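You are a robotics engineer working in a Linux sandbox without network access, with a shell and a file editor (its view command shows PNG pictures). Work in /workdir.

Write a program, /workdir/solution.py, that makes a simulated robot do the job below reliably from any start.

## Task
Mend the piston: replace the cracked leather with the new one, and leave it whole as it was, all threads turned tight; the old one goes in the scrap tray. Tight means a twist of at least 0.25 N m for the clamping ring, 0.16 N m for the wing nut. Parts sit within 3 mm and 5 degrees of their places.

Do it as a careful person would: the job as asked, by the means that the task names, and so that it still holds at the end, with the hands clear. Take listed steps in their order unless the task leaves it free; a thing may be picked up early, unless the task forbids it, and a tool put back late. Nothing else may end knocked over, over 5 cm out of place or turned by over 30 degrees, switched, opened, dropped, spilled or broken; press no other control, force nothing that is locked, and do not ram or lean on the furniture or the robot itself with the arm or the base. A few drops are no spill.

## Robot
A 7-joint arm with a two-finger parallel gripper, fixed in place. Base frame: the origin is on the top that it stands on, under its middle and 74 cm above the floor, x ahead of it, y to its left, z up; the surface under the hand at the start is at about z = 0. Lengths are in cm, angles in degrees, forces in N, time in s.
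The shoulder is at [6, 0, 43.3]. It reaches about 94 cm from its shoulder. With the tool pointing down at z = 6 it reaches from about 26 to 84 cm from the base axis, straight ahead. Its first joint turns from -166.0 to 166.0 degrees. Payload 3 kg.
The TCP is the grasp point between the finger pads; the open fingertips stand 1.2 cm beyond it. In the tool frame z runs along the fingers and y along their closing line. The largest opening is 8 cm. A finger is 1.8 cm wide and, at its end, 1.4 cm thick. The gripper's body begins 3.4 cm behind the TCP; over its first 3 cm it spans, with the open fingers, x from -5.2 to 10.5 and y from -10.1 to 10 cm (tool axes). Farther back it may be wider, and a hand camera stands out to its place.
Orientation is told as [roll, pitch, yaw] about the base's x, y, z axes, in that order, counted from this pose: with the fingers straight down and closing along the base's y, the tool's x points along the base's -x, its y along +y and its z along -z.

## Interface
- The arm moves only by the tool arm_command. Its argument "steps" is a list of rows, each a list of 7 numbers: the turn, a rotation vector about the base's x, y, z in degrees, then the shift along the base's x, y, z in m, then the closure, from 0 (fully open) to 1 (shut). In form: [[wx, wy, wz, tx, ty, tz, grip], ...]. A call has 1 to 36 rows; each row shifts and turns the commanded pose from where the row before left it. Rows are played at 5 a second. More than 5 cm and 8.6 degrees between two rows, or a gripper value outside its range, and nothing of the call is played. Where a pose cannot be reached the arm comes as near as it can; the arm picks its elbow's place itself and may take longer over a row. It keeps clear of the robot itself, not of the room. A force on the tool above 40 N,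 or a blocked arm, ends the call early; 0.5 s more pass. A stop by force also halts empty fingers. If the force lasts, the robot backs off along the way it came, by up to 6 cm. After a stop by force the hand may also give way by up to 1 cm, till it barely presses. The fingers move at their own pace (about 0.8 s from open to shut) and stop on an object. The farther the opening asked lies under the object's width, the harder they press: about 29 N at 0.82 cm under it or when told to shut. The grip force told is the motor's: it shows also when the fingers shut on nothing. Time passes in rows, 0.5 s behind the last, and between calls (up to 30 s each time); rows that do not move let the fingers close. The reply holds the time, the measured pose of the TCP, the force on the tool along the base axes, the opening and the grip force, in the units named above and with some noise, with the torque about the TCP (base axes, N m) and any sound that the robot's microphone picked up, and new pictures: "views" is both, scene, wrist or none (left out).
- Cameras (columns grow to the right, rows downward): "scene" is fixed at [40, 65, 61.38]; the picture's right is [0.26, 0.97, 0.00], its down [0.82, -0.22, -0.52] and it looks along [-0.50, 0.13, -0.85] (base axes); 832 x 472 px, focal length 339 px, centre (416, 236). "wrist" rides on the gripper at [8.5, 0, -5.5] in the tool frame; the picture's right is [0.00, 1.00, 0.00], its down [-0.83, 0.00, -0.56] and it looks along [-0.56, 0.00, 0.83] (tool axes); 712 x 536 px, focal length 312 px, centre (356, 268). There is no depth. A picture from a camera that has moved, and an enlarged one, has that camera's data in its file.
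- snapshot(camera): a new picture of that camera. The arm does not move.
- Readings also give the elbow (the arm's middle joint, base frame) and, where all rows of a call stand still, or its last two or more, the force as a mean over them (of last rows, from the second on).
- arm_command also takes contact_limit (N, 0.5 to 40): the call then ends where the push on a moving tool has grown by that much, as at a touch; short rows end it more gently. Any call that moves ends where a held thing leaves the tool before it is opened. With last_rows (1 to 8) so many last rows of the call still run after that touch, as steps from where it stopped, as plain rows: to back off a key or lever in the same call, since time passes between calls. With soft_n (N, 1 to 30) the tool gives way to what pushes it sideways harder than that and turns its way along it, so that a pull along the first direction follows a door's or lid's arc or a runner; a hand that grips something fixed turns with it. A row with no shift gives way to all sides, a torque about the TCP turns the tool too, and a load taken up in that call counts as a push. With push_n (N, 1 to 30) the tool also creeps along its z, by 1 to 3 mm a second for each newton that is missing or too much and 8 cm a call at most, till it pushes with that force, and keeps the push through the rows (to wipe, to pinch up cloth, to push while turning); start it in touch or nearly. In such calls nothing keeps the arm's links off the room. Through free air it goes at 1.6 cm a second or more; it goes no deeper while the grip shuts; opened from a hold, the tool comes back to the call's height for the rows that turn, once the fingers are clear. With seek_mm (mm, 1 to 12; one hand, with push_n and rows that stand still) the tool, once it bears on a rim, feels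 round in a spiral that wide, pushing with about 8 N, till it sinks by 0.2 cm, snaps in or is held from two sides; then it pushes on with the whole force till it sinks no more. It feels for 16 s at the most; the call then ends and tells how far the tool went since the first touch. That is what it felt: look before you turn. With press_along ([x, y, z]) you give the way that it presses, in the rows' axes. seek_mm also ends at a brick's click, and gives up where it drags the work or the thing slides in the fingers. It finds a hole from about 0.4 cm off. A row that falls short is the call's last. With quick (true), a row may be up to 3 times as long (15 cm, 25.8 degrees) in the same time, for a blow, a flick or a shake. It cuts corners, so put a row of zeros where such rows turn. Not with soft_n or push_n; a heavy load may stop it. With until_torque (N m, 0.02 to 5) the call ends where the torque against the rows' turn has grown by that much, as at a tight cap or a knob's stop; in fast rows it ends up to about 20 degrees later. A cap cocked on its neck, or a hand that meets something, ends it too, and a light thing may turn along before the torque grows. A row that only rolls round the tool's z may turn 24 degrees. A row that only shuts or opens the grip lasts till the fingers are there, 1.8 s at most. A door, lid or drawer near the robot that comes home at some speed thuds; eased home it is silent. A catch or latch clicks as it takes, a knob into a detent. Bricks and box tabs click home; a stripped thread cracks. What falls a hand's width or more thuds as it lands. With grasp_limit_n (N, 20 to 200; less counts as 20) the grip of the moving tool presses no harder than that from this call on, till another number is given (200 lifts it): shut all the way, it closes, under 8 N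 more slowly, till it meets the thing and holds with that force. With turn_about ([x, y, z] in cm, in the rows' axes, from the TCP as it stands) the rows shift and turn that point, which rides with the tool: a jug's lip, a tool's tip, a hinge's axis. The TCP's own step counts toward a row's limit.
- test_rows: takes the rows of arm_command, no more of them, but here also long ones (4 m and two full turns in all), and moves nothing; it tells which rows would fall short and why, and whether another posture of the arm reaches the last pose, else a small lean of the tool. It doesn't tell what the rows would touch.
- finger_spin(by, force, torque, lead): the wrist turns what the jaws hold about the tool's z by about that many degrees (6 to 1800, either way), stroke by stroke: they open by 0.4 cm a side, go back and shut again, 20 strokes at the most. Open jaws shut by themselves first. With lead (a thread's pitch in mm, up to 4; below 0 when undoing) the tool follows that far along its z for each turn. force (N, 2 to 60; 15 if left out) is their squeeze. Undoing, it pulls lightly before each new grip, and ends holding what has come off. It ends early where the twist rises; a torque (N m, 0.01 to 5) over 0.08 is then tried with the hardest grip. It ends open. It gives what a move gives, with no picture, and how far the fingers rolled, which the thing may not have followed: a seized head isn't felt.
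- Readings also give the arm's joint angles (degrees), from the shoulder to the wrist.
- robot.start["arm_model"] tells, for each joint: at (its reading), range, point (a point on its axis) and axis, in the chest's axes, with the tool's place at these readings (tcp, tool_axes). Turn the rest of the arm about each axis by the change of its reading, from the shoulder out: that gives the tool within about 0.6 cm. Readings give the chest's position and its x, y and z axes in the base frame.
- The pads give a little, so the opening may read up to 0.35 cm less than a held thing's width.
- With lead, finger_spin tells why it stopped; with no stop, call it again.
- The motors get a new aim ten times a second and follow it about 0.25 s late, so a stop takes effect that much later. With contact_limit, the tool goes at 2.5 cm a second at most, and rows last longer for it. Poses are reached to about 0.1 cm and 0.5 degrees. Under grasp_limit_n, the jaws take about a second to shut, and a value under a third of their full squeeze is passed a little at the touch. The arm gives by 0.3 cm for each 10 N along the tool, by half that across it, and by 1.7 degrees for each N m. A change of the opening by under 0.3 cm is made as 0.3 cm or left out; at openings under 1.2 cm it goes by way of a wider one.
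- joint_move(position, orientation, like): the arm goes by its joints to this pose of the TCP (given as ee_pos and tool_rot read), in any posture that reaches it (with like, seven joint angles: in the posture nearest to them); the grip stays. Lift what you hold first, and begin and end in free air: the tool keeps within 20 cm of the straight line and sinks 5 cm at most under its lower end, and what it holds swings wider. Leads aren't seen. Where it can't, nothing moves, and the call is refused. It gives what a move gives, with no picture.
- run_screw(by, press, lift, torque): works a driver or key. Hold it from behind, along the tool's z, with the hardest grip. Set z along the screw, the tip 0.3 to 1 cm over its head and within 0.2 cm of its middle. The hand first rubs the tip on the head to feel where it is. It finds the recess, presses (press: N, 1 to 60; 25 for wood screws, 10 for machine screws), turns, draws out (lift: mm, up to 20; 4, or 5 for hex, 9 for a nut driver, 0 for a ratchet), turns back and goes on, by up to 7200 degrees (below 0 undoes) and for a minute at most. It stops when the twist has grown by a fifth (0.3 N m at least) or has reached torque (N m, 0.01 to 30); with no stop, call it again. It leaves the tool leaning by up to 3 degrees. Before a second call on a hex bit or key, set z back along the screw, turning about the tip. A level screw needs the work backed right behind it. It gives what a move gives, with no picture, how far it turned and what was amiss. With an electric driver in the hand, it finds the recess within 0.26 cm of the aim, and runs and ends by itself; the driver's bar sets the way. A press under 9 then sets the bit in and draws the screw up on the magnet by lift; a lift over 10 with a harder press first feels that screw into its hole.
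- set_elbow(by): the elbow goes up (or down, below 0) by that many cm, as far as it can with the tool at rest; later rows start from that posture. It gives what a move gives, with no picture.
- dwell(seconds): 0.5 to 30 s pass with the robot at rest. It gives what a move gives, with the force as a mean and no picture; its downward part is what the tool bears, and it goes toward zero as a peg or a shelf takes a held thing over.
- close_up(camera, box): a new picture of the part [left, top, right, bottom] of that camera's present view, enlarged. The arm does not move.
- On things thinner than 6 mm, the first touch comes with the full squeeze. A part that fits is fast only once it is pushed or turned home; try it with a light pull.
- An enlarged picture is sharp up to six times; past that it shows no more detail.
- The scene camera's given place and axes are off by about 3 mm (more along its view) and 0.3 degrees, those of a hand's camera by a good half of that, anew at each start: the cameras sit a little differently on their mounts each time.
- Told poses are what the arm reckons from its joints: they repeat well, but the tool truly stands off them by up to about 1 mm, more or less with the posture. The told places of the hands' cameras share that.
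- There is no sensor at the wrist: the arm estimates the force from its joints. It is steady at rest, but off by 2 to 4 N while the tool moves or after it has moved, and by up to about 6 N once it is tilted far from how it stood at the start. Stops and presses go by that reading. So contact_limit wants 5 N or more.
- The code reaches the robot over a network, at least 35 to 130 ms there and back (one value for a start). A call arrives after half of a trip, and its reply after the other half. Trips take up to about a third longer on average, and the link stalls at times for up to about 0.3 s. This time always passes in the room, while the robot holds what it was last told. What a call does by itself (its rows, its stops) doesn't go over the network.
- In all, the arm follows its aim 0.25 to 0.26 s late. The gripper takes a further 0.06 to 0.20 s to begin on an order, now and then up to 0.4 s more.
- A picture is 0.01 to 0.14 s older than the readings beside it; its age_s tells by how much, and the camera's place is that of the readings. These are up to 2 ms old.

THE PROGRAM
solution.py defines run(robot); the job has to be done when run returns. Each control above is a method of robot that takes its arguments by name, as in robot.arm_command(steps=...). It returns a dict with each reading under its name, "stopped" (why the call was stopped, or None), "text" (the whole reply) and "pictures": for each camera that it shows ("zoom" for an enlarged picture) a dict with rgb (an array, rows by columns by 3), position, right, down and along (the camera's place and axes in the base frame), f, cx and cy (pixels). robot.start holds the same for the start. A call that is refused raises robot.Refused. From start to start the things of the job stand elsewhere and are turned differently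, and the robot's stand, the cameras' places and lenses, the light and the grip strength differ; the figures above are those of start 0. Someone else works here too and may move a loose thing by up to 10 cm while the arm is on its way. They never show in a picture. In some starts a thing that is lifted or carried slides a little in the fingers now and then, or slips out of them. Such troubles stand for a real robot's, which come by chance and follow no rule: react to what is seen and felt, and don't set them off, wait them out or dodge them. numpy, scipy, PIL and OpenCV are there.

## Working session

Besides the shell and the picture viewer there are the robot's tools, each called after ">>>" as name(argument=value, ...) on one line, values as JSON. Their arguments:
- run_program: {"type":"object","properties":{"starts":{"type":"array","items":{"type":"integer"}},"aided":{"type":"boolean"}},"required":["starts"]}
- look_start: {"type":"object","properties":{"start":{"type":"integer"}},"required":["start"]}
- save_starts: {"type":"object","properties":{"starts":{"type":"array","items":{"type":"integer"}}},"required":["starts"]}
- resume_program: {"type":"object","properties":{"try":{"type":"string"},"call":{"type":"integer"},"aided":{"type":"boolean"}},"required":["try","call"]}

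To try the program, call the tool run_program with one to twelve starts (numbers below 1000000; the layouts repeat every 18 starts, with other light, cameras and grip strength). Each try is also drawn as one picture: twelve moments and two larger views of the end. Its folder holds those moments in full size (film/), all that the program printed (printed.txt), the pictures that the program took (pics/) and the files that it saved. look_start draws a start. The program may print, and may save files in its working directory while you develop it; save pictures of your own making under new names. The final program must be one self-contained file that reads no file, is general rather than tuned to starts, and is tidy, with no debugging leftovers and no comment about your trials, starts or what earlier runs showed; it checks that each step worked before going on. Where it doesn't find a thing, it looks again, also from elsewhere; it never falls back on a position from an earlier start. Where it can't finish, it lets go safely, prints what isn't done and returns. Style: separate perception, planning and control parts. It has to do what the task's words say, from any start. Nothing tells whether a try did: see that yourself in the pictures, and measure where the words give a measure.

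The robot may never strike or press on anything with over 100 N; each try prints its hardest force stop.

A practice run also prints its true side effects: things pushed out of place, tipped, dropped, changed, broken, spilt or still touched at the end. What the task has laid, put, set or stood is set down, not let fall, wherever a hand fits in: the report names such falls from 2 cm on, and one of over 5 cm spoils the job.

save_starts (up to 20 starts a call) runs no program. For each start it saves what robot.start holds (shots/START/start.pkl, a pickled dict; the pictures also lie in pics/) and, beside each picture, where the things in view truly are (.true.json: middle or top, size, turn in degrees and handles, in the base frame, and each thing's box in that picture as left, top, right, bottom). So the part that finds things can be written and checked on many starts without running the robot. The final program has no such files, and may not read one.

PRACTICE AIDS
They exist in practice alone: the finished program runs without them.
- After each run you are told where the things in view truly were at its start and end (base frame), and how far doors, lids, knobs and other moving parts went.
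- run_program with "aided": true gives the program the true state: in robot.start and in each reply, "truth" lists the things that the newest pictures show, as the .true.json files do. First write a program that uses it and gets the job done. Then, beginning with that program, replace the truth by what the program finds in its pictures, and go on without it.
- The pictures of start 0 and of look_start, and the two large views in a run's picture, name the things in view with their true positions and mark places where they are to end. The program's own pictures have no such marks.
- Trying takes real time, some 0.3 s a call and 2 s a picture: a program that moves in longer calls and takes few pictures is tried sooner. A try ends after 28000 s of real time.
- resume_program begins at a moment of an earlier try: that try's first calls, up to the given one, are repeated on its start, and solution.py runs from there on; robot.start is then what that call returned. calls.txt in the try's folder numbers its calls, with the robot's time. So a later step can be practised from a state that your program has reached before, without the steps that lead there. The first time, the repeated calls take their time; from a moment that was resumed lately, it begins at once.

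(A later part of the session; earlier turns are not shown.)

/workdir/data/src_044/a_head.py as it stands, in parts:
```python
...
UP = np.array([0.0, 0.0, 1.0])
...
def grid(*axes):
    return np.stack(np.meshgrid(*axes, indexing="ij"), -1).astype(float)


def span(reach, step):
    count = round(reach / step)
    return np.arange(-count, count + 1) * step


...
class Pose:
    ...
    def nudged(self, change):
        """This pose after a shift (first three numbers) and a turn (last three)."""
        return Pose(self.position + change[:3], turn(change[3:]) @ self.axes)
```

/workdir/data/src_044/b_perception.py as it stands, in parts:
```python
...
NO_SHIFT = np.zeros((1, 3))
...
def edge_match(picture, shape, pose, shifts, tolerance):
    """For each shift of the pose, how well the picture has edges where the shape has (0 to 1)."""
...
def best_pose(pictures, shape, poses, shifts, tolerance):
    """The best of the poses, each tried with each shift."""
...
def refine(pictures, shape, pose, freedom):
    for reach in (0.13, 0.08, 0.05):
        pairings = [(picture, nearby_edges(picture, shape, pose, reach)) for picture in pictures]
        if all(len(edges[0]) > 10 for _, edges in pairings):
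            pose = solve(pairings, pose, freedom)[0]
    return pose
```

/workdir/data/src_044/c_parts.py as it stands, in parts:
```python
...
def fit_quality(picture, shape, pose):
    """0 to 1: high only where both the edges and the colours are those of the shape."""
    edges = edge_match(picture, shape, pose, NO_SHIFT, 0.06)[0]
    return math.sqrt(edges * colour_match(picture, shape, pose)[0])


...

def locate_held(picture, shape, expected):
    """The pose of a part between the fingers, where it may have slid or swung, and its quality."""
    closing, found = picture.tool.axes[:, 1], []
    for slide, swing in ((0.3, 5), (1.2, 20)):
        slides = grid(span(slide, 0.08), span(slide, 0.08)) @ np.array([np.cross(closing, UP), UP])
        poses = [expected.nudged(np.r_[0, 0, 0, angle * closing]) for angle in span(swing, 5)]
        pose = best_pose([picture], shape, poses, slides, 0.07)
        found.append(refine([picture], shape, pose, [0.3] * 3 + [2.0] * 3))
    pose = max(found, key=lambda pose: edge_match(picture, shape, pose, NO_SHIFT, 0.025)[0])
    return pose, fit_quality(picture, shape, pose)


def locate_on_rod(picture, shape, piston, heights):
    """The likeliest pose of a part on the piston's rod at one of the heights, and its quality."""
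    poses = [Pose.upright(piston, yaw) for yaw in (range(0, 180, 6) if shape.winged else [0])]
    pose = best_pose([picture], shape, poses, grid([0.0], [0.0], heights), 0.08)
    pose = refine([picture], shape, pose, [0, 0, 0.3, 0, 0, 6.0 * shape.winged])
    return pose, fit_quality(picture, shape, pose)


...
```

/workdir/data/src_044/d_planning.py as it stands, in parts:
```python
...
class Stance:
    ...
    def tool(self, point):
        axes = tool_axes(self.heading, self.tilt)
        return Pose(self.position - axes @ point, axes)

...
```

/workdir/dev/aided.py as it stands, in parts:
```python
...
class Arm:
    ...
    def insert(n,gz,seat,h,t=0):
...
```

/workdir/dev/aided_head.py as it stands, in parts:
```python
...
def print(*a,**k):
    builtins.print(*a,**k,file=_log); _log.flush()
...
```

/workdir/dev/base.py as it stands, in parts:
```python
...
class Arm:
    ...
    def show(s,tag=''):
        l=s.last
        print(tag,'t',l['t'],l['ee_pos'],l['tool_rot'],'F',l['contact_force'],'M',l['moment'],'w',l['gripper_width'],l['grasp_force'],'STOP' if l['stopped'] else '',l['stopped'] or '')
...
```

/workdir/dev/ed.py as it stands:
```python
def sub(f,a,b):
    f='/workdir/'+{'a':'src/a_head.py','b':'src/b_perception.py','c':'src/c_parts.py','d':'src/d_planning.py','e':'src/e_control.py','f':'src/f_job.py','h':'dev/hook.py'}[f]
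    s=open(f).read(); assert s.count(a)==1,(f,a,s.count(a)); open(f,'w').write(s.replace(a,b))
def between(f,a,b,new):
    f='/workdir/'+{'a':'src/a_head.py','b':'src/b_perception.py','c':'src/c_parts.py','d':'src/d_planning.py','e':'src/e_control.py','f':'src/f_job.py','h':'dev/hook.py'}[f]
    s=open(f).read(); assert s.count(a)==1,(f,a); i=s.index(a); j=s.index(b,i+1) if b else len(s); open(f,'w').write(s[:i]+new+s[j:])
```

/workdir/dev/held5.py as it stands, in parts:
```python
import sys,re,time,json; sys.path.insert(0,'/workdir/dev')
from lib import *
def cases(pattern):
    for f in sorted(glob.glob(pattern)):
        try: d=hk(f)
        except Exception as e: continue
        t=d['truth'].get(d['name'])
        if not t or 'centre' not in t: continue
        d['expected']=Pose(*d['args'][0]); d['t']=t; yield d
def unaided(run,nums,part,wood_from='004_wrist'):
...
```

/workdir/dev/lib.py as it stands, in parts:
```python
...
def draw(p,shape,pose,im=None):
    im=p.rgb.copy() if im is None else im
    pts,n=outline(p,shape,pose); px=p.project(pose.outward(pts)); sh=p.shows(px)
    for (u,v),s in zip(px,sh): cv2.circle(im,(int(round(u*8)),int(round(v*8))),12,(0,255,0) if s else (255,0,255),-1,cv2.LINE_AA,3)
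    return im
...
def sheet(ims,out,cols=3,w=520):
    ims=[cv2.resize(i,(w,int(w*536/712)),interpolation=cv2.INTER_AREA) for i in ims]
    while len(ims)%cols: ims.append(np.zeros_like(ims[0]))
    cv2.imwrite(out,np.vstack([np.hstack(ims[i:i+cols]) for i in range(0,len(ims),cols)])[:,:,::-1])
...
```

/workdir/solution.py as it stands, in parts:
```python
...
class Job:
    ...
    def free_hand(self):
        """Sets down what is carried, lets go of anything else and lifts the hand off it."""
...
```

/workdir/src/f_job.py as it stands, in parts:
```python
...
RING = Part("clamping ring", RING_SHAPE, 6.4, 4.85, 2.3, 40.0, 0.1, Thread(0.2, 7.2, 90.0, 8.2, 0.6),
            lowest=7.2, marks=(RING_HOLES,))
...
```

```bash
cd /workdir && python3 - <<'EOF'
import sys
sys.path.insert(0,'/workdir/dev')
from ed import *
between('c','def locate_held(','def locate_on_rod(','''def locate_held(picture, shape, expected):
    """The pose of a part between the fingers, where it may have slid or swung, and its quality.

    Edges in the background can pass for those of a leaning part, so a level pose gets a head start.
    """
    closing, found = picture.tool.axes[:, 1], []
    for slide, swing, head_start in ((1.2, 0, 0.03), (0.3, 5, 0.0), (1.2, 20, 0.0)):
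        slides = grid(span(slide, 0.08), span(slide, 0.08)) @ np.array([np.cross(closing, UP), UP])
        poses = [expected.nudged(np.r_[0, 0, 0, angle * closing]) for angle in span(swing, 5)]
        pose = best_pose([picture], shape, poses, slides, 0.07)
        pose = refine([picture], shape, pose, [0.3] * 3 + [2.0 if swing else 0.5] * 3)
        found.append((pose, edge_match(picture, shape, pose, NO_SHIFT, 0.025)[0] + head_start))
    pose, _ = max(found, key=lambda item: item[1])
    return pose, fit_quality(picture, shape, pose)


''')
EOF
cat > dev/held8.py <<'EOF'
import sys; sys.path.insert(0,'/workdir/dev')
from held5 import *
import collections
R=collections.defaultdict(list); bad=[]
for pat in ('03[4-9]','04'):
  for d in cases(f'runs/{pat}*/cap_*locate_held_*.pkl'):
    if d['expected'].position[2]<10 and d['name']!='wing nut': continue
    pose,q=locate_held(d['p'],d['shape'],d['expected']); c=np.array(d['t']['centre']); h=d['t']['size'][2]/2
    e=pose.position-(c-UP*h); t=d['t']['tilt']%180; R[d['name']].append([np.hypot(*e[:2]),e[2],abs(pose.lean-t),q])
    if np.hypot(*e[:2])>0.23 or abs(e[2])>0.21 or abs(pose.lean-t)>2.5:
        print(d['f'],e.round(2),round(pose.lean,1),t,round(q,2),'old',(d['pose'].position-(c-UP*h)).round(2),round(d['pose'].lean,1)); bad.append(draw(d['p'],d['shape'],pose))
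for k,v in R.items():
    v=np.array(v); print(k,len(v),'xy',np.percentile(v[:,0],[50,100]),'z',np.percentile(v[:,1],[0,50,100]),'lean',v[:,2].max().round(1),'q min',v[:,3].min().round(2))
for d in unaided('runs/044_start1013',[341,345,372,416,446,476,507],RING):
    d['p'].mount=np.array([0,-0.15,0,0,0,0]); pose,q=locate_held(d['p'],d['shape'],d['expected']); print(d['f'],round(pose.lean,1),(pose.position-d['expected'].position).round(2),round(q,2)); 
    if len(bad)<6: bad.append(draw(d['p'],d['shape'],pose))
sheet(bad[:6],'pics/show.png')
EOF
time python3 dev/held8.py
```

```text
wing nut 105 xy [0.086 0.222] z [-0.106  0.003  0.181] lean 1.7 q min 0.76
new leather 61 xy [0.078 0.18 ] z [-0.109  0.027  0.126] lean 1.0 q min 0.77
clamping ring 64 xy [0.099 0.207] z [-0.204 -0.03   0.134] lean 1.0 q min 0.83
valve rubber 60 xy [0.084 0.186] z [-0.108 -0.019  0.174] lean 0.8 q min 0.85
valve weight 61 xy [0.085 0.173] z [-0.153 -0.     0.157] lean 0.7 q min 0.72
runs/044_start1013/341 0.6 [ 0.13  0.23 -0.24] 0.84
runs/044_start1013/345 0.8 [ 0.2  -0.09 -0.1 ] 0.87
runs/044_start1013/372 0.3 [ 0.15  0.22 -0.25] 0.84
runs/044_start1013/416 0.3 [ 0.15  0.24 -0.26] 0.84
runs/044_start1013/446 0.8 [ 0.12  0.21 -0.27] 0.84
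runs/044_start1013/476 0.1 [ 0.11  0.21 -0.22] 0.84
runs/044_start1013/507 0.8 [ 0.15  0.26 -0.23] 0.84
real	1m41.404s
user	1m44.226s
sys	0m5.048s
```

View /workdir/pics/show.png

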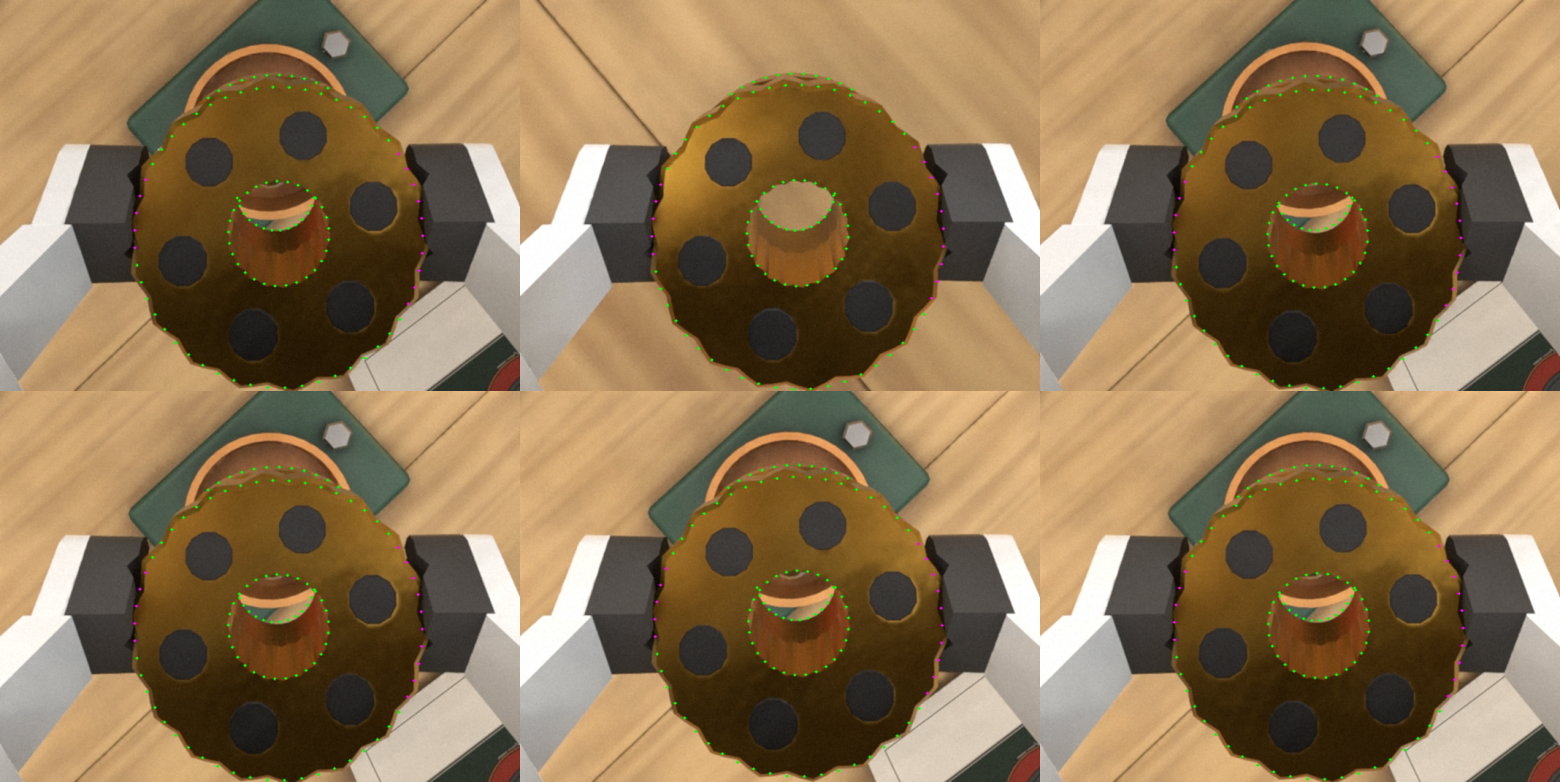

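```bash
cd /workdir && md5sum solution.py && wc -l src/*.py && cat build.sh && cat src/f_job.py
```

```text
0d4fb62d0003d30cb4f1815f8a6a920a  solution.py
   88 src/a_head.py
  309 src/b_perception.py
  220 src/c_parts.py
  310 src/d_planning.py
  194 src/e_control.py
  631 src/f_job.py
 1752 total
#!/bin/bash
cd /workdir; cat src/[a-z]_*.py > solution.py
[ "$1" = final ] || cat dev/hook.py >> solution.py
python3 -c "import solution" && wc -l solution.py

# ----------------------------------------------------------------------------------------------
# The job
# ----------------------------------------------------------------------------------------------

@dataclass(frozen=True)
class Thread:
    pitch: float
    entry: float        # height of the part's underside where the thread takes
    arc: float          # turn of one stroke
    rate: float         # degrees a row while it runs freely
    twist: float        # what it is tightened to: the twist asked, and a margin for the reading

    @property
    def lead(self):
        return self.pitch * self.arc / 360


@dataclass(frozen=True, eq=False)
class Part:
    name: str
    shape: Shape
    seat: float         # height of its underside on the finished piston
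    width: float        # opening of the fingers that hold it
    grip: float         # height of the TCP over its underside
    tilt: float = 0.0   # a tilted hand lets the rod pass in front of the palm
    setback: float = 0.0
    thread: Thread = None
    lowest: float = 0.0  # below this height it is gripped higher up, clear of what is round it
    marks: tuple = ()
    rests: tuple = EITHER_WAY_UP

    @property
    def point(self):
        """The middle of its underside in the tool's frame, when it is held."""
        return np.array([-self.setback, 0.0, -self.grip]) @ tool_axes(0.0, self.tilt)

    @property
    def rest(self):
        """The height down to which it slides on the rod without being turned."""
        return self.thread.entry if self.thread else self.seat

    @property
    def clear_width(self):
        """An opening in which it can turn freely."""
        return min(2 * self.shape.radius + 1.7, FULL_OPENING)

    @property
    def table_width(self):
        """The opening with which it is picked off the table."""
        return min(self.width + 2.0, self.clear_width)


NUT = Part("wing nut", NUT_SHAPE, 11.8, 1.95, 1.4, thread=Thread(0.15, 12.7, 180.0, 22.5, 0.55), rests=NUT_RESTS)
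WEIGHT = Part("valve weight", WEIGHT_SHAPE, 9.7, 4.0, 1.4)
RUBBER = Part("valve rubber", RUBBER_SHAPE, 9.2, 5.3, 1.3, rests=UPRIGHT)
RING = Part("clamping ring", RING_SHAPE, 6.4, 4.85, 2.3, 40.0, 0.1, Thread(0.2, 7.2, 90.0, 8.2, 0.6),
            lowest=7.2, marks=(RING_HOLES,))
OLD_LEATHER = Part("cracked leather", OLD_LEATHER_SHAPE, 6.0, 5.65, 1.8, 40.0, 0.3)
NEW_LEATHER = replace(OLD_LEATHER, name="new leather", shape=NEW_LEATHER_SHAPE)

ROD_TOP = 13.4
OVER_ROD = ROD_TOP + 0.8
OVERVIEW = 38.0
SURE = 0.58     # the least quality of a sighting that is believed at once
FAIRLY_SURE = 0.5
DOUBT = 0.25    # how far a height that is seen may be off
BLOCKED = 7.0   # the clutter at which the fingers are sure to land on something
ATTEMPTS = 10


class Job:
    """The steps of the repair. Each starts from what it sees, so it can be tried again."""

    def __init__(self, robot):
        self.kinematics = Kinematics(robot.start)
        self.arm = Arm(robot, self.kinematics)
        self.eye = Eye(robot, self.arm)
        self.planner = Planner(self.kinematics)
        self.piston = self.tray = self.carried = self.lean_heading = self.trouble = None
        self.lying = {}
        self.sides = itertools.cycle([(-60, 60), (-85, 25), (-25, 85)])

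    def steps(self):
        steps = [("find the piston, the tray and the new leather", self.look_over, ())]
        steps += [(f"take off the {part.name}", self.take_off, (part,)) for part in (NUT, WEIGHT, RUBBER, RING)]
        steps += [("put the cracked leather in the scrap tray", self.scrap, (OLD_LEATHER,))]
        steps += [(f"fit the {part.name}", self.fit, (part,)) for part in (NEW_LEATHER, RING, RUBBER, WEIGHT, NUT)]
        return steps + [("clear the hand", self.withdraw, ())]

    def attempt(self, step, arguments):
        self.trouble = None
        for _ in range(ATTEMPTS):
            try:
                if self.trouble:
                    self.free_hand()
                self.ease_elbow()
                return step(*arguments)
            except Setback as setback:
                self.trouble = setback
        raise Unfinished(str(self.trouble))

    # Moving about

    def travel(self, goal, point=TCP):
        load = self.carried.shape.radius if self.carried else (self.arm.held_width or 0.0) / 2
        for stance in self.planner.way(self.arm.stance(point), goal, point, self.arm.opening, load):
            here = self.arm.stance(point)
            turned = math.hypot(stance.heading - here.heading, stance.tilt - here.tilt)
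            if stance is goal or np.linalg.norm(stance.position - here.position) > 0.5 or turned > 20:
                self.arm.move_freely(stance, point)

    def ease_elbow(self):
        if self.piston and (self.arm.wound_up or self.arm.flipped):
            aloft = self.view_stance(self.piston.position)
            if self.arm.flipped:
                self.rise_clear(22.0)
            else:
                self.travel(aloft)
            self.arm.unwind(aloft)

    def rise_clear(self, z):
        height = z - self.arm.stance().position[2]
        if height > 0:
            self.arm.rise(height)

    def near_rod(self):
        return self.piston is not None and apart(self.arm.tool.position, self.piston.position) < 6

    def free_hand(self):
        """Sets down what is carried, lets go of anything else and lifts the hand off it."""
        here = self.arm.stance()
        if self.arm.folded and (here.position[2] > 16 or not self.near_rod()):
            outward = 6 * direction(self.kinematics.bearing(here.position))
            self.arm.move(replace(here, position=here.position + outward), contact_limit=8)
        part = self.carried if self.arm.held_width else None
        self.carried = part
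        if part:
            self.rise_clear(part.grip + (OVER_ROD if self.near_rod() else 4.0))
            self.ease_elbow()
            self.park(part)
        elif self.arm.held_width and not self.near_rod():
            self.put_down_here()
        else:
            self.arm.open(FULL_OPENING if self.near_rod() else min(self.arm.opening + 1.0, FULL_OPENING))
            self.rise_clear(17.0 if self.near_rod() else 7.0)

    def put_down_here(self):
        if self.arm.held_width:
            if self.arm.tilt > self.planner.STEEP:
                self.rise_clear(17.0)
                self.arm.move_freely(replace(self.arm.stance(), tilt=0.0))
            self.arm.lower(2.5, beyond=1.5)
        self.release()
        self.rise_clear(17.0)

    def withdraw(self):
        self.rise_clear(17.0)
        self.arm.move_freely(self.arm.stance().at(30.0))

    # Looking

    def view_stance(self, place, z=OVERVIEW):
        """The stance above a place, or as near to it as the arm comes with ease."""
        return Stance(self.planner.within_easy_reach(at_height(place, z)), self.kinematics.bearing(place), 20.0)

    def view(self, place, z=OVERVIEW):
        self.travel(self.view_stance(place, z))
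        return self.eye.wide()

    def viewpoints(self, piston):
        ahead = Pose.upright(piston, self.kinematics.bearing(piston))
        return ahead.outward(np.array([(2.0, 0, 0), (8, 18, 0), (22, 0, 0), (2, -20, 0)]))

    def views(self, first=None):
        """Pictures from above the place where a thing was, then from all round the piston."""
        if first is not None:
            yield self.view(first, 26.0)
        for place in self.viewpoints(self.piston.position):
            yield self.view(place)

    def find_piston(self):
        scan = (self.view(self.kinematics.shoulder + 42 * direction(bearing)) for bearing in (20, 65, -25, -70, 110))
        for picture in itertools.chain([self.eye.first], scan):
            pose, quality = locate(picture, PISTON, picture.on_plane(picture.centre * (1, 0.75), 0.0), 50)
            if quality > SURE:
                picture = self.view(self.viewpoints(pose.position)[0])
                pose, quality = locate(picture, PISTON, pose.position, 6)
                if quality > SURE:
                    return pose, picture
        raise Setback("the piston is not to be seen")

    def find_tray(self, pictures):
        for picture in pictures:
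            tray, quality = locate_tray(picture, picture.on_plane(picture.centre, 0.0), 36)
            if quality > 0.55:
                self.tray = tray
                self.planner.note_tray(tray)
                return
        raise Setback("the scrap tray is not to be seen")

    def find(self, part, pictures):
        for picture in pictures:
            picture = picture.without(self.piston.position + STACK_HULL)
            pose, quality = locate(picture, part.shape.surrounded(WOOD), picture.on_plane(picture.centre, 0.0), 30)
            if quality > SURE:
                return self.note(part, pose)
        raise Setback(f"the {part.name} is not to be seen")

    def note(self, part, pose):
        self.lying[part] = pose
        self.planner.note(part.name, pose.position, part.shape.radius, part.shape.height)

    def lose(self, part):
        """Forgets where a part lay, and tells that place."""
        self.planner.forget(part.name)
        return self.lying.pop(part).position

    def look_over(self):
        self.piston, picture = self.find_piston()
        self.planner.note_piston(self.piston.position)
        pictures = [picture] + [self.view(place) for place in self.viewpoints(self.piston.position)[1:]]
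        self.planner.survey = Survey(pictures, self.piston.position)
        self.find_tray(itertools.chain(pictures, self.views()))
        self.find(NEW_LEATHER, itertools.chain(pictures, self.views()))
        self.lean_heading = self.planner.tilted_stroke(self.on_axis(RING.lowest), RING.tilt, RING.point,
                                                       RING.thread.arc + 40) + 20
        self.measure_piston()

    def measure_piston(self):
        """Finds the piston's axis, the way its wings stand, and how the camera sits on the hand."""
        def picture_from(z, heading, tilt):
            self.travel(Stance(self.on_axis(z), heading, tilt))
            return self.eye.close(self.on_axis(10.7), 4.8)

        pictures = [picture_from(18.0, self.lean_heading, RING.tilt)]
        self.piston, quality = locate(pictures[0], STACK, self.piston.position, 1.5)
        if quality < SURE:
            raise Setback("the piston does not look as it should")
        start = self.planner.half_turn(self.piston.position, self.piston.yaw)
        pictures += [picture_from(z, start + turned, 0.0) for z, turned in ((16.5, 180), (18.0, 90), (16.5, 0))]
        self.arm.lower(13.4)
        pictures.append(self.eye.close(self.on_axis(11.5), 4.0))
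        self.rise_clear(16.5)
        self.piston, self.eye.mount = calibrate(pictures, self.piston)

    def on_axis(self, z):
        return self.piston.position + z * UP

    def height_on_rod(self, part):
        """The height at which the part is seen on the piston's rod; None if it is not there."""
        first = self.arm.heading if self.near_rod() else self.lean_heading
        for heading in (first, first + (100 if first < self.kinematics.bearing(self.piston.position) + 45 else -100)):
            self.travel(Stance(self.on_axis(17.5), heading, 0.0))
            picture = self.eye.close(self.on_axis((part.seat + ROD_TOP) / 2 + 0.5), 5.0)
            pose, quality = locate_on_rod(picture, part.shape, self.piston.position,
                                          np.arange(part.seat - 0.3, ROD_TOP + 0.1, 0.06))
            if quality > SURE:
                if part.shape.winged:
                    self.piston = Pose.upright(self.piston.position, pose.yaw)
                return pose.position[2] - self.piston.position[2]
        return None

    def held_point(self, part):
        """Where the middle of the carried part's underside is in the tool's frame, and how far the part leans."""
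        expected = Pose.upright(self.arm.tool.outward(part.point), self.arm.heading)
        picture = self.eye.close(expected.outward(part.shape.middle), part.shape.radius + 1.2)
        pose, quality = locate_held(picture, part.shape, expected)
        return (self.arm.tool.inward(pose.position), pose.lean) if quality > FAIRLY_SURE else (part.point, 0.0)

    # Taking parts off the piston and putting them on

    def stroke_stance(self, part, z, screwing_on):
        """The stance in which the hand takes hold of a part that is on the rod at that height."""
        if part.tilt:
            heading = self.lean_heading - (part.thread.arc / 2 if part.thread else 0.0)
        else:
            heading = self.planner.half_turn(self.piston.position, self.piston.yaw)
        if screwing_on and part.thread:
            heading += part.thread.arc
        return Stance(self.on_axis(max(z, part.lowest)), heading, part.tilt)

    def take_hold(self, part, stance):
        self.arm.open(part.clear_width)
        self.travel(stance.at(OVER_ROD + 0.6), part.point)
        if self.arm.lower(stance.position[2], part.point) > stance.position[2] + 0.3:
            raise Setback(f"the hand met something on its way to the {part.name}")
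        self.arm.move_freely(stance, part.point)
        self.close_on(part)

    def close_on(self, part, hold=None):
        if not (self.arm.grip(hold.width - 0.45, 1.0) if hold else self.arm.grip(part.width, 0.35)):
            raise Setback(f"the fingers did not get hold of the {part.name}")

    def regrip(self, part, z, heading):
        self.arm.open(part.clear_width)
        self.arm.move_freely(Stance(self.on_axis(max(z, part.lowest)), heading, part.tilt), part.point,
                             rate=part.thread.rate)
        self.close_on(part)

    def screw(self, part, angle, press=0.0, **options):
        """Turns the gripped part along its thread; a positive angle undoes it."""
        stance = self.arm.stance(part.point).raised(part.thread.pitch * angle / 360 - press)
        return self.arm.move(replace(stance, heading=stance.heading + angle), part.point,
                             rate=part.thread.rate, **options)

    def lift_off(self, part, z):
        self.take_hold(part, self.stroke_stance(part, z, False))
        if part.thread:
            self.unscrew(part, z)
        self.carried = part
        self.rise_clear(OVER_ROD + part.grip + 0.4)

    def unscrew(self, part, z):
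        thread, start = part.thread, self.arm.heading
        if z > thread.entry - DOUBT and self.arm.comes_up():
            return
        while z < thread.entry + 2 * DOUBT:
            if self.screw(part, thread.arc):
                raise Setback(f"the {part.name} does not turn")
            z += thread.lead
< truncated lines 335-337 >
... start)
        raise Setback(f"the {part.name} does not come off")

    def slide_on(self, part):
        """Brings the carried part down the rod as far as it goes without turning."""
        rest = self.on_axis(part.rest)
        stance = self.stroke_stance(part, OVER_ROD + 0.4, True)
        self.travel(stance, part.point)
        for _ in range(2):
            point, lean = self.held_point(part)
            if lean > 5 or np.linalg.norm(point - part.point) > 0.7:
                raise Setback(f"the {part.name} sits badly in the fingers")
            self.arm.move_freely(stance.at(OVER_ROD), point)
            for _ in range(4):
                if self.arm.lower(rest[2], point, step=0.25, beyond=0.8) < rest[2] + 1.5 * DOUBT:
                    return
                self.arm.feel_for_hole()
            self.rise_clear(OVER_ROD + part.grip + 0.4)
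            self.arm.move_freely(stance, part.point)
        raise Setback(f"the {part.name} does not go over the rod")

    def screw_down(self, part, z):
        """Turns the gripped part down its thread until it is tight; it is at this height or above."""
        thread, start = part.thread, self.arm.heading
        for stroke in range(math.ceil((z - part.seat + 3 * DOUBT) / thread.lead)):
            free_run = np.clip(360 * (z - part.seat) / thread.pitch - 40, 0, thread.arc)
            if free_run:
                self.screw(part, -free_run, 0.0 if stroke else 0.1, until_torque=0.7)
            if self.tighten(part, start - thread.arc):
                return
            if not stroke and self.arm.comes_up():
                self.carried = part
                raise Setback(f"the {part.name} has not taken its thread")
            z -= thread.lead
            self.regrip(part, max(z, part.seat), start)
        raise Setback(f"the {part.name} does not come tight")

    def tighten(self, part, end):
        """Turns on in small steps, at most to this heading. Tells whether the part came tight.

        The reading drifts as the arm moves, so the twist is taken as what it falls by on letting go.
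        """
        slack, felt = None, 0.0
        while self.arm.heading > end + 0.5:
            easy = slack is not None and self.arm.twist - slack < 0.12 and felt < 0.25
            self.screw(part, -min(5.0 if easy else 2.5, self.arm.heading - end))
            twist = self.arm.twist
            if slack is not None and twist - slack < 0.7 * part.thread.twist:
                slack = min(slack, twist)
                continue
            self.arm.open(self.arm.opening + 1.0)
            slack = self.arm.twist
            felt = twist - slack
            if felt > part.thread.twist:
                return True
            self.close_on(part)
        return False

    # Parts on the table

    def table_stance(self, part, pose):
        headings = self.planner.headings(pose.position, 7.5)
        if part.shape.winged:
            headings = [yaw for yaw in pose.yaw + span(360, 180) if headings[0] - 10 <= yaw <= headings[-1] + 10]
        stances = [Stance(pose.position, heading, part.tilt) for heading in headings]
        costs = np.array([self.planner.clutter(stance.tool(part.point), part.table_width)
                          + 0.002 * abs(stance.heading - self.lean_heading) for stance in stances])
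        costs[costs > BLOCKED] = np.inf
        return self.planner.choose(stances, part.point, part.table_width, (part.name,), costs)

    def park(self, part):
        for place in self.planner.parking_places(self.piston.position)[:60:4]:
            stance = self.table_stance(part, Pose.upright(place, self.piston.yaw))
            if stance:
                break
        else:
            raise Unfinished(f"there is no room to put down the {part.name}")
        self.travel(stance.raised(4.0), part.point)
        point, _ = self.held_point(part)
        if self.arm.lower(0.0, point, beyond=1.0) > 0.8:
            self.planner.note(f"something at {place.round()}", place, 4.0, 3.0)
            raise Setback(f"something is in the way of the {part.name}")
        self.note(part, Pose.upright(at_height(self.arm.tool.outward(point), 0), stance.heading))
        self.release()
        self.arm.rise(4.0)

    def release(self, by=1.2):
        self.carried = None
        self.arm.open(min(self.arm.opening + by, FULL_OPENING))

    def pick_up(self, part):
        for look in range(4):
            if part not in self.lying:
                self.recover(part)
            elif (self.trouble and not look) or not self.table_stance(part, self.lying[part]):
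                self.recover(part, self.lose(part))
            stance = self.table_stance(part, self.lying[part])
            self.arm.open(part.table_width)
            self.travel(stance.raised(4.0), part.point)
            picture = self.eye.close(stance.position + part.shape.middle, part.shape.radius + 2.0)
            pose, quality = locate(picture, part.shape, stance.position, 1.5)
            turned = wrapped(pose.yaw - stance.heading, 180) if part.shape.winged else 0.0
            if quality > SURE:
                self.note(part, pose)
                if abs(turned) < 15:
                    break
            else:
                self.find(part, self.views(self.lose(part)))
        else:
            raise Setback(f"the {part.name} is never where it was seen")
        self.arm.move_freely(Stance(pose.position + 3.0 * UP, stance.heading + turned, part.tilt), part.point)
        self.reach_down(part, 0.0, part.point, 0.3)
        self.close_on(part)
        self.carried = part
        self.arm.rise(3.5)
        self.lose(part)

    def reach_down(self, part, z, point, leeway):
        if self.arm.lower(z, point, step=0.25) > z + leeway:
            self.planner.survey.mark_taken(self.planner.fingertips(self.arm.tool, self.arm.opening))
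            raise Setback(f"the hand met something on its way to the {part.name}")

    def tray_stance(self, part):
        """A stance for laying the part in the tray; the hand is tilted less, to clear the tray's rim."""
        places = self.tray.outward(grid(span(2.4, 1.2), span(1.4, 1.4), [TRAY_FLOOR + 0.6]).reshape(-1, 3))
        stances = [Stance(place, heading, tilt) for place in places for tilt in (18.0, 24.0, 30.0)
                   for heading in self.planner.headings(place, 12)]
        costs = np.array([0.12 * apart(stance.position, self.tray.position) + 0.02 * (part.tilt - stance.tilt)
                          + 0.002 * abs(stance.heading - self.arm.heading) for stance in stances])
        stance = self.planner.choose(stances, part.point, part.width + 0.7, (), costs, enough=1.0)
        if not stance:
            raise Setback("the hand cannot get at the scrap tray")
        return stance

    def lay_in_tray(self, part):
        headings = self.planner.headings(self.tray.position, 10)
        above = self.tray.position + 16 * UP
        lookouts = [Stance(above + 9 * direction(heading), heading, 30.0) for heading in headings]
        lookout = self.planner.choose(lookouts, part.point, part.width, (),
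                                      0.01 * np.abs(headings - self.tray_stance(part).heading))
        if lookout:
            self.travel(lookout, part.point)
        self.find_tray(itertools.chain([self.eye.wide()], self.views(self.tray.position)))
        stance = self.tray_stance(part)
        self.travel(stance.raised(3.5), part.point)
        if self.arm.lower(stance.position[2] + 0.3, part.point, beyond=2.0) > stance.position[2] + 1.1:
            raise Setback("the hand met something over the scrap tray")
        self.release(0.6)
        self.arm.rise(5.0)

    def in_tray(self, part):
        self.find_tray(self.views(self.tray.position))
        spots = colour_spots([self.eye.close(self.tray.position, 10.0)], part.shape, self.tray.position, 9)
        inside = len(spots) and (np.abs(self.tray.inward(spots[0])[:2]) < TRAY_HALF - 2.3).all()
        if inside:
            self.note(part, Pose.upright(at_height(spots[0], TRAY_FLOOR)))
        return inside

    # Parts that have gone astray

    def masked(self, picture):
        """The picture without the piston and the parts whose places are known."""
        for part, pose in self.lying.items():
            picture = picture.without(pose.outward(part.shape.points))
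        return picture.without(self.piston.position + STACK_HULL)

    def look_closely(self, part, place):
        """The pose of a part that lies near the place any way up, seen from two sides, and its quality."""
        stances = [Stance(at_height(place, 16.5) + ahead * direction(heading), heading, tilt)
                   for heading in self.planner.headings(place, 10) for tilt, ahead in ((0.0, -3), (25.0, 9))]
        pictures = []
        for side in next(self.sides):
            wanted = azimuth(self.piston.position - place) + side
            costs = np.array([0.03 * abs(wrapped(stance.heading - wanted)) + 0.1 * stance.tilt for stance in stances])
            stance = self.planner.choose(stances, TCP, FULL_OPENING, (), costs, enough=1.0)
            if not stance:
                return None, 0.0
            self.travel(stance)
            pictures.append(self.masked(self.eye.close(at_height(place, 1.5), 6.0)))
        pose, quality = locate_astray(pictures, part.shape.all_round(part.marks), place, part.rests)
        was_bare = self.planner.survey.bare(pose.position[None])[0] > 1
        return pose, quality + 0.1 * was_bare

    def search(self, part, last_seen):
        """The pose of a part that may lie anywhere: it is looked for where it was, then wherever its colour shows."""
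        def places():
            if last_seen is not None:
                yield last_seen
            spots = colour_spots(list(map(self.masked, self.views())), part.shape, self.piston.position, 45)
            yield from spots[self.planner.survey.room(spots) > 1.5][:4]

        self.arm.open()
        sightings = [(None, FAIRLY_SURE)]
        for place in places():
            sightings.append(self.look_closely(part, place))
            if sightings[-1][1] > SURE:
                break
        pose, _ = max(sightings, key=lambda item: item[1])
        if not pose:
            raise Setback(f"the {part.name} is not to be seen")
        return pose

    def grip_as_it_lies(self, part, pose):
        holds = list(self.planner.holds(part.shape, pose))
        stances, costs = [hold.stance for hold in holds], np.array([hold.cost for hold in holds])
        stance = self.planner.choose(stances, TCP, part.table_width, ("piston's foot",), costs, enough=1.0)
        if not stance:
            raise Setback(f"the hand cannot get at the {part.name}")
        hold = next(hold for hold in holds if hold.stance is stance)
        self.arm.open(hold.width + 1.4)
        self.travel(stance.raised(4.0))
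        self.reach_down(part, stance.position[2], TCP, hold.leeway)
        self.close_on(part, hold)
        return hold

    def set_right(self, part, pose):
        """Moves a part to a free place and puts it down as nearly upright as the hand can turn it. Tells the place."""
        tilt = self.grip_as_it_lies(part, pose).release_tilt
        held = self.arm.tool.inward(pose.outward(part.shape.points))
        z = self.planner.touchdown(tilt, held) + 0.1
        self.arm.rise(4.0)
        stances = [Stance(at_height(place, z), heading, tilt)
                   for place in self.planner.parking_places(self.piston.position)[:60:6]
                   for heading in self.planner.headings(place, 15)]
        costs = np.array([self.planner.clutter(stance.tool(TCP), part.width) + 0.002 * index
                          + 0.002 * abs(stance.heading - self.arm.heading) for index, stance in enumerate(stances)])
        if stances and tilt > 40:
            second_grips = [replace(stance.at(1.6), tilt=self.planner.HOLDS[0][0]) for stance in stances]
            costs += self.planner.assess(second_grips, TCP, part.table_width)[1].clip(max=4)
        stance = self.planner.choose(stances, TCP, part.clear_width, (), costs)
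        if not stance:
            raise Setback(f"there is no room to put down the {part.name}")
        self.travel(stance.raised(3.0))
        self.arm.lower(z, step=0.25)
        place = self.arm.tool.outward(held.mean(0))
        self.arm.open()
        self.arm.rise(5.0)
        return place

    def recover(self, part, place=None):
        """Finds a part that has gone astray and sees to it that it lies upright where it can be picked up."""
        for _ in range(5):
            pose = self.search(part, place)
            self.ease_elbow()
            flat = Pose.upright(at_height(pose.position, 0), pose.yaw)
            if pose.lean < 4 and pose.position[2] < 0.3 and self.table_stance(part, flat):
                return self.note(part, flat)
            place = self.set_right(part, pose)
        raise Setback(f"the {part.name} does not come to lie upright")

    # The steps

    def take_off(self, part):
        z = self.height_on_rod(part)
        if z:
            self.lift_off(part, z)
            self.park(part)
        elif part not in self.lying:
            self.recover(part)

    def scrap(self, part):
        z = self.height_on_rod(part)
        if z:
            self.lift_off(part, z)
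        elif not isinstance(self.trouble, Slipped) and self.in_tray(part):
            return
        else:
            self.pick_up(part)
        self.lay_in_tray(part)
        if not self.in_tray(part):
            raise Setback(f"the {part.name} is not in the tray")

    def fit(self, part):
        z = None if part in self.lying else self.height_on_rod(part)
        if z and z < part.rest + DOUBT:
            if part.thread:
                self.take_hold(part, self.stroke_stance(part, z, True))
                self.screw_down(part, z - DOUBT / 2)
        else:
            if z:
                self.lift_off(part, z)
            else:
                self.pick_up(part)
            self.slide_on(part)
            self.carried = None
            if part.thread:
                self.screw_down(part, part.rest)
        self.arm.open(part.clear_width)
        self.rise_clear(17.5)
        z = self.height_on_rod(part)
        if not z or z > part.seat + DOUBT:
            raise Setback(f"the {part.name} is not on its seat")


def run(robot):
    job = Job(robot)
    steps = job.steps()
    for index, (_, step, arguments) in enumerate(steps):
        try:
            job.attempt(step, arguments)
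        except (Unfinished, robot.Refused) as trouble:
            print(f"Stopped because {trouble}. Not done: " + "; ".join(name for name, _, _ in steps[index:]) + ".")
            for way_out in (job.free_hand, job.put_down_here):
                with contextlib.suppress(Setback, Unfinished, robot.Refused):
                    way_out()
                    break
            return
    print("The piston has its new leather, and the cracked one is in the scrap tray.")
```

```bash
cd /workdir && python3 - <<'EOF'
import sys
sys.path.insert(0,'/workdir/dev')
from ed import *
sub('f', """                if self.trouble:
                    self.free_hand()
""", """                if self.trouble:
                    print(f"Trying again because {self.trouble}.")
                    self.free_hand()
""")
sub('f', """            if felt > part.thread.twist:
                return True
""", """            if felt > part.thread.twist:
                print(f"The {part.name} is tight: it bears a twist of {felt:.2f} N m.")
                return True
""")
EOF
./build.sh final; md5sum solution.py; awk 'length>120' solution.py | wc -l; cat src/a_head.py src/e_control.py
```

```text
1754 solution.py
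ffa3296b4f7331250aa328f108244fd5  solution.py
0
"""Mends the pump piston: strips it, scraps the cracked leather and rebuilds it on the new one.

Lengths are in cm, angles in degrees, forces in N and twists in N m. The tool's orientation is a
heading (about the vertical) and a tilt (the hand's body leans toward the heading).
"""
import contextlib
import copy
import itertools
import math
from dataclasses import dataclass, replace

import cv2
import numpy as np
from scipy import ndimage
from scipy.optimize import least_squares
from scipy.spatial.transform import Rotation

UP = np.array([0.0, 0.0, 1.0])
FINGERS_DOWN = np.diag([-1.0, 1.0, -1.0])
FULL_OPENING = 8.0


def turn(vector):
    """The rotation matrix of a rotation vector in degrees."""
    return Rotation.from_rotvec(vector, degrees=True).as_matrix()


def tool_axes(heading, tilt):
    return turn(heading * UP) @ turn([0.0, tilt, 0.0]) @ FINGERS_DOWN


def direction(heading):
    return turn(heading * UP)[:, 0]


def azimuth(vector):
    return math.degrees(math.atan2(vector[1], vector[0]))


def wrapped(angle, period=360):
    return (angle + period / 2) % period - period / 2


def at_height(point, z):
    return np.array([point[0], point[1], z], float)


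def apart(a, b):
    """The distance between two points as seen from above."""
    return math.hypot(a[0] - b[0], a[1] - b[1])


def grid(*axes):
    return np.stack(np.meshgrid(*axes, indexing="ij"), -1).astype(float)


def span(reach, step):
    count = round(reach / step)
    return np.arange(-count, count + 1) * step


@dataclass(frozen=True)
class Pose:
    position: np.ndarray
    axes: np.ndarray

    @staticmethod
    def upright(position, yaw=0.0):
        return Pose(np.array(position, float), turn(yaw * UP))

    @property
    def yaw(self):
        return azimuth(self.axes[:, 0])

    @property
    def lean(self):
        return math.degrees(math.acos(np.clip(self.axes[2, 2], -1.0, 1.0)))

    def outward(self, points):
        return points @ self.axes.T + self.position

    def inward(self, points):
        return (points - self.position) @ self.axes

    def nudged(self, change):
        """This pose after a shift (first three numbers) and a turn (last three)."""
        return Pose(self.position + change[:3], turn(change[3:]) @ self.axes)


# ----------------------------------------------------------------------------------------------
# Control
# ----------------------------------------------------------------------------------------------

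class Setback(Exception):
    """A step went wrong in a way that allows another attempt."""


class Slipped(Setback):
    """The held part has left the fingers."""


class Arm:
    """Moves the tool and the fingers, and keeps track of the pose that the robot has been told."""

    def __init__(self, robot, kinematics):
        self.robot, self.reading = robot, robot.start
        self.closure = float(np.clip(1 - self.opening / FULL_OPENING, 0, 1))
        self.held_width = None
        self.kinematics = kinematics
        self._aim_at_tool()

    @property
    def tool(self):
        axes = Rotation.from_euler("xyz", self.reading["tool_rot"], degrees=True).as_matrix() @ FINGERS_DOWN
        return Pose(np.array(self.reading["ee_pos"], float), axes)

    @property
    def opening(self):
        return self.reading["gripper_width"]

    @property
    def twist(self):
        """The twist about the vertical with which the work resists being screwed down."""
        return self.reading["moment"][2]

    def stance(self, point=TCP):
        return Stance(self.aim.outward(point), self.heading, self.tilt)

    def _aim_at_tool(self):
        self.aim = self.tool
        near_heading = self.kinematics.bearing(self.aim.position) - self.reading["joint angles"][6]
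        _, closing, fingers = self.aim.axes.T
        heading = math.degrees(math.atan2(-closing[0], closing[1]))
        self.heading = heading + 360 * round((near_heading - heading) / 360)
        self.tilt = math.degrees(math.atan2(-fingers @ direction(heading), -fingers[2]))

    def _play(self, rows, **options):
        self.reading = self.robot.arm_command(steps=[[*map(float, row), self.closure] for row in rows], **options)
        short = any(key.startswith("out of reach") for key in self.reading)
        return self.reading["stopped"] or ("the pose is out of reach" if short else None)

    def _check_hold(self, stop):
        if self.held_width and ("left the tool" in (stop or "") or self.opening < 0.6 * self.held_width):
            self.held_width = None
            raise Slipped("the part slipped from the fingers")

    def move(self, goal, point=TCP, step=3.0, rate=8.0, **options):
        """Goes straight to a stance, by so many cm and degrees a row. Tells why it stopped early, if it did."""
        start, origin = self.stance(point), self.aim
        angle = math.hypot(goal.heading - start.heading, goal.tilt - start.tilt)
        length = np.linalg.norm(goal.position - start.position)
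        count = max(math.ceil(max(length / step, angle / rate)), 1)
        tools = [origin] + [start.toward(goal, share).tool(point) for share in np.linspace(0, 1, count + 1)]
        rows = [(*Rotation.from_matrix(b.axes @ a.axes.T).as_rotvec(degrees=True), *(b.position - a.position) / 100)
                for a, b in zip(tools, tools[1:])]
        stop = None
        while rows and not stop:
            stop, rows = self._play(rows[:36], **options), rows[36:]
        if not stop:
            self.aim, self.heading, self.tilt = tools[-1], goal.heading, goal.tilt
        elif "line" in stop and angle < 0.5:
            way = (goal.position - start.position) / length
            self.aim = Pose(origin.position + way * ((self.tool.position - origin.position) @ way), tools[-1].axes)
        else:
            self._aim_at_tool()
        self._check_hold(stop)
        return stop

    def move_freely(self, goal, point=TCP, **options):
        """A move through free air, which also corrects what is known of the commanded pose."""
        stop = self.move(goal, point, **options)
        tool = self.tool
        miss = np.r_[tool.position - self.aim.position,
                     Rotation.from_matrix(tool.axes @ self.aim.axes.T).as_rotvec(degrees=True)]
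        if stop or np.linalg.norm(miss[:3]) > 1.5 or np.linalg.norm(miss[3:]) > 5:
            self._aim_at_tool()
            raise Setback(f"the arm was held up: {stop or 'it did not get there'}")
        self.aim = self.aim.nudged(0.5 * miss)

    def lower(self, z, point=TCP, step=0.5, beyond=0.0):
        """Brings the point down to that height or so much beyond, slowly at the end, or until it touches.

        The force reading jumps at times, so a touch that comes early only counts when it is felt twice.
        Tells the point's height at the end.
        """
        touch = math.inf
        while True:
            slow = self.stance(point).position[2] < z + 0.7
            goal = self.stance(point).at(z - beyond if slow else z + 0.5)
            stop = self.move(goal, point, step=0.08 if slow else step, contact_limit=6)
            height = self.tool.outward(point)[2]
            if (slow and not stop) or (stop and (height < z + 0.1 or height > touch - 0.15)):
                return height
            if stop:
                touch, step = height, 0.15

    def rise(self, height):
        """Goes up, and stops where something holds it back."""
        if self.move(self.stance().raised(height), step=0.5, contact_limit=12):
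            raise Setback("something held the hand back as it rose")

    @property
    def wound_up(self):
        """Whether the elbow has wandered far round from its usual place."""
        return abs(self.reading["joint angles"][2]) > 50

    @property
    def flipped(self):
        """Whether the wrist has turned over, which leaves it little room to move."""
        return abs(self.reading["joint angles"][4]) > 100

    @property
    def folded(self):
        """Whether the elbow is bent as far as it goes."""
        return self.reading["joint angles"][3] > self.kinematics.limits[3, 1] - 3

    def unwind(self, stance):
        """Goes by the joints to a stance, in the usual posture."""
        tool = stance.tool(TCP)
        usual = self.kinematics.inverse(tool.position[None], tool.axes[None], [stance.heading])[0][0]
        self.reading = self.robot.joint_move(position=tool.position.tolist(), like=usual.tolist(),
                                             orientation=[0.0, stance.tilt, wrapped(stance.heading)])
        self._aim_at_tool()
        self._check_hold(self.reading["stopped"])

    def feel_for_hole(self):
        stop = self._play([(0,) * 6] * 3, push_n=6, seek_mm=3, press_along=[0, 0, -1])
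        self._aim_at_tool()
        self._check_hold(stop)

    def open(self, width=FULL_OPENING):
        self.held_width = None
        self.closure = float(np.clip(1 - width / FULL_OPENING, 0, 1))
        self._work_fingers()

    def grip(self, width, tolerance):
        """Shuts the fingers. Tells whether they hold something of that width."""
        self.closure = 1.0
        self._work_fingers()
        self.held_width = self.opening if abs(self.opening - width) < tolerance else None
        return self.held_width is not None

    def _work_fingers(self):
        if self._play([(0,) * 6]):
            self._aim_at_tool()

    def comes_up(self):
        """Pulls lightly at what is gripped. Tells whether it is free; if not, the pull is let off again."""
        start, height = self.stance(), self.tool.position[2]
        self.move(start.raised(0.4))
        if self.tool.position[2] - height > 0.22:
            return True
        self.move(start)
        return False


class Eye:
    """Takes pictures with the hand camera."""

    def __init__(self, robot, arm):
        self.robot, self.arm = robot, arm
        self.mount = np.zeros(6)
        self.first = Picture(robot.start["pictures"]["wrist"], arm.tool, arm.opening, self.mount)
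        self.wood = self.first.wood

    def _picture(self, shot):
        return Picture(shot, self.arm.tool, self.arm.opening, self.mount, self.wood)

    def wide(self):
        picture = self._picture(self.robot.snapshot(camera="wrist")["pictures"]["wrist"])
        self.wood = picture.wood
        return picture

    def close(self, point, radius):
        """An enlarged picture of what lies within the radius of a point."""
        frame = np.array(self.first.colour.shape[1::-1])
        seen_from_first = self.first.tool.outward(self.arm.tool.inward(point))
        half = frame / 2 * np.clip(2 * radius * self.first.scale(seen_from_first) / frame[1], 1 / 6, 1)
        centre = np.clip(self.first.project(seen_from_first), half, frame - half)
        box = [int(side) for side in (*(centre - half), *(centre + half))]
        return self._picture(self.robot.close_up(camera="wrist", box=box)["pictures"]["zoom"])
```

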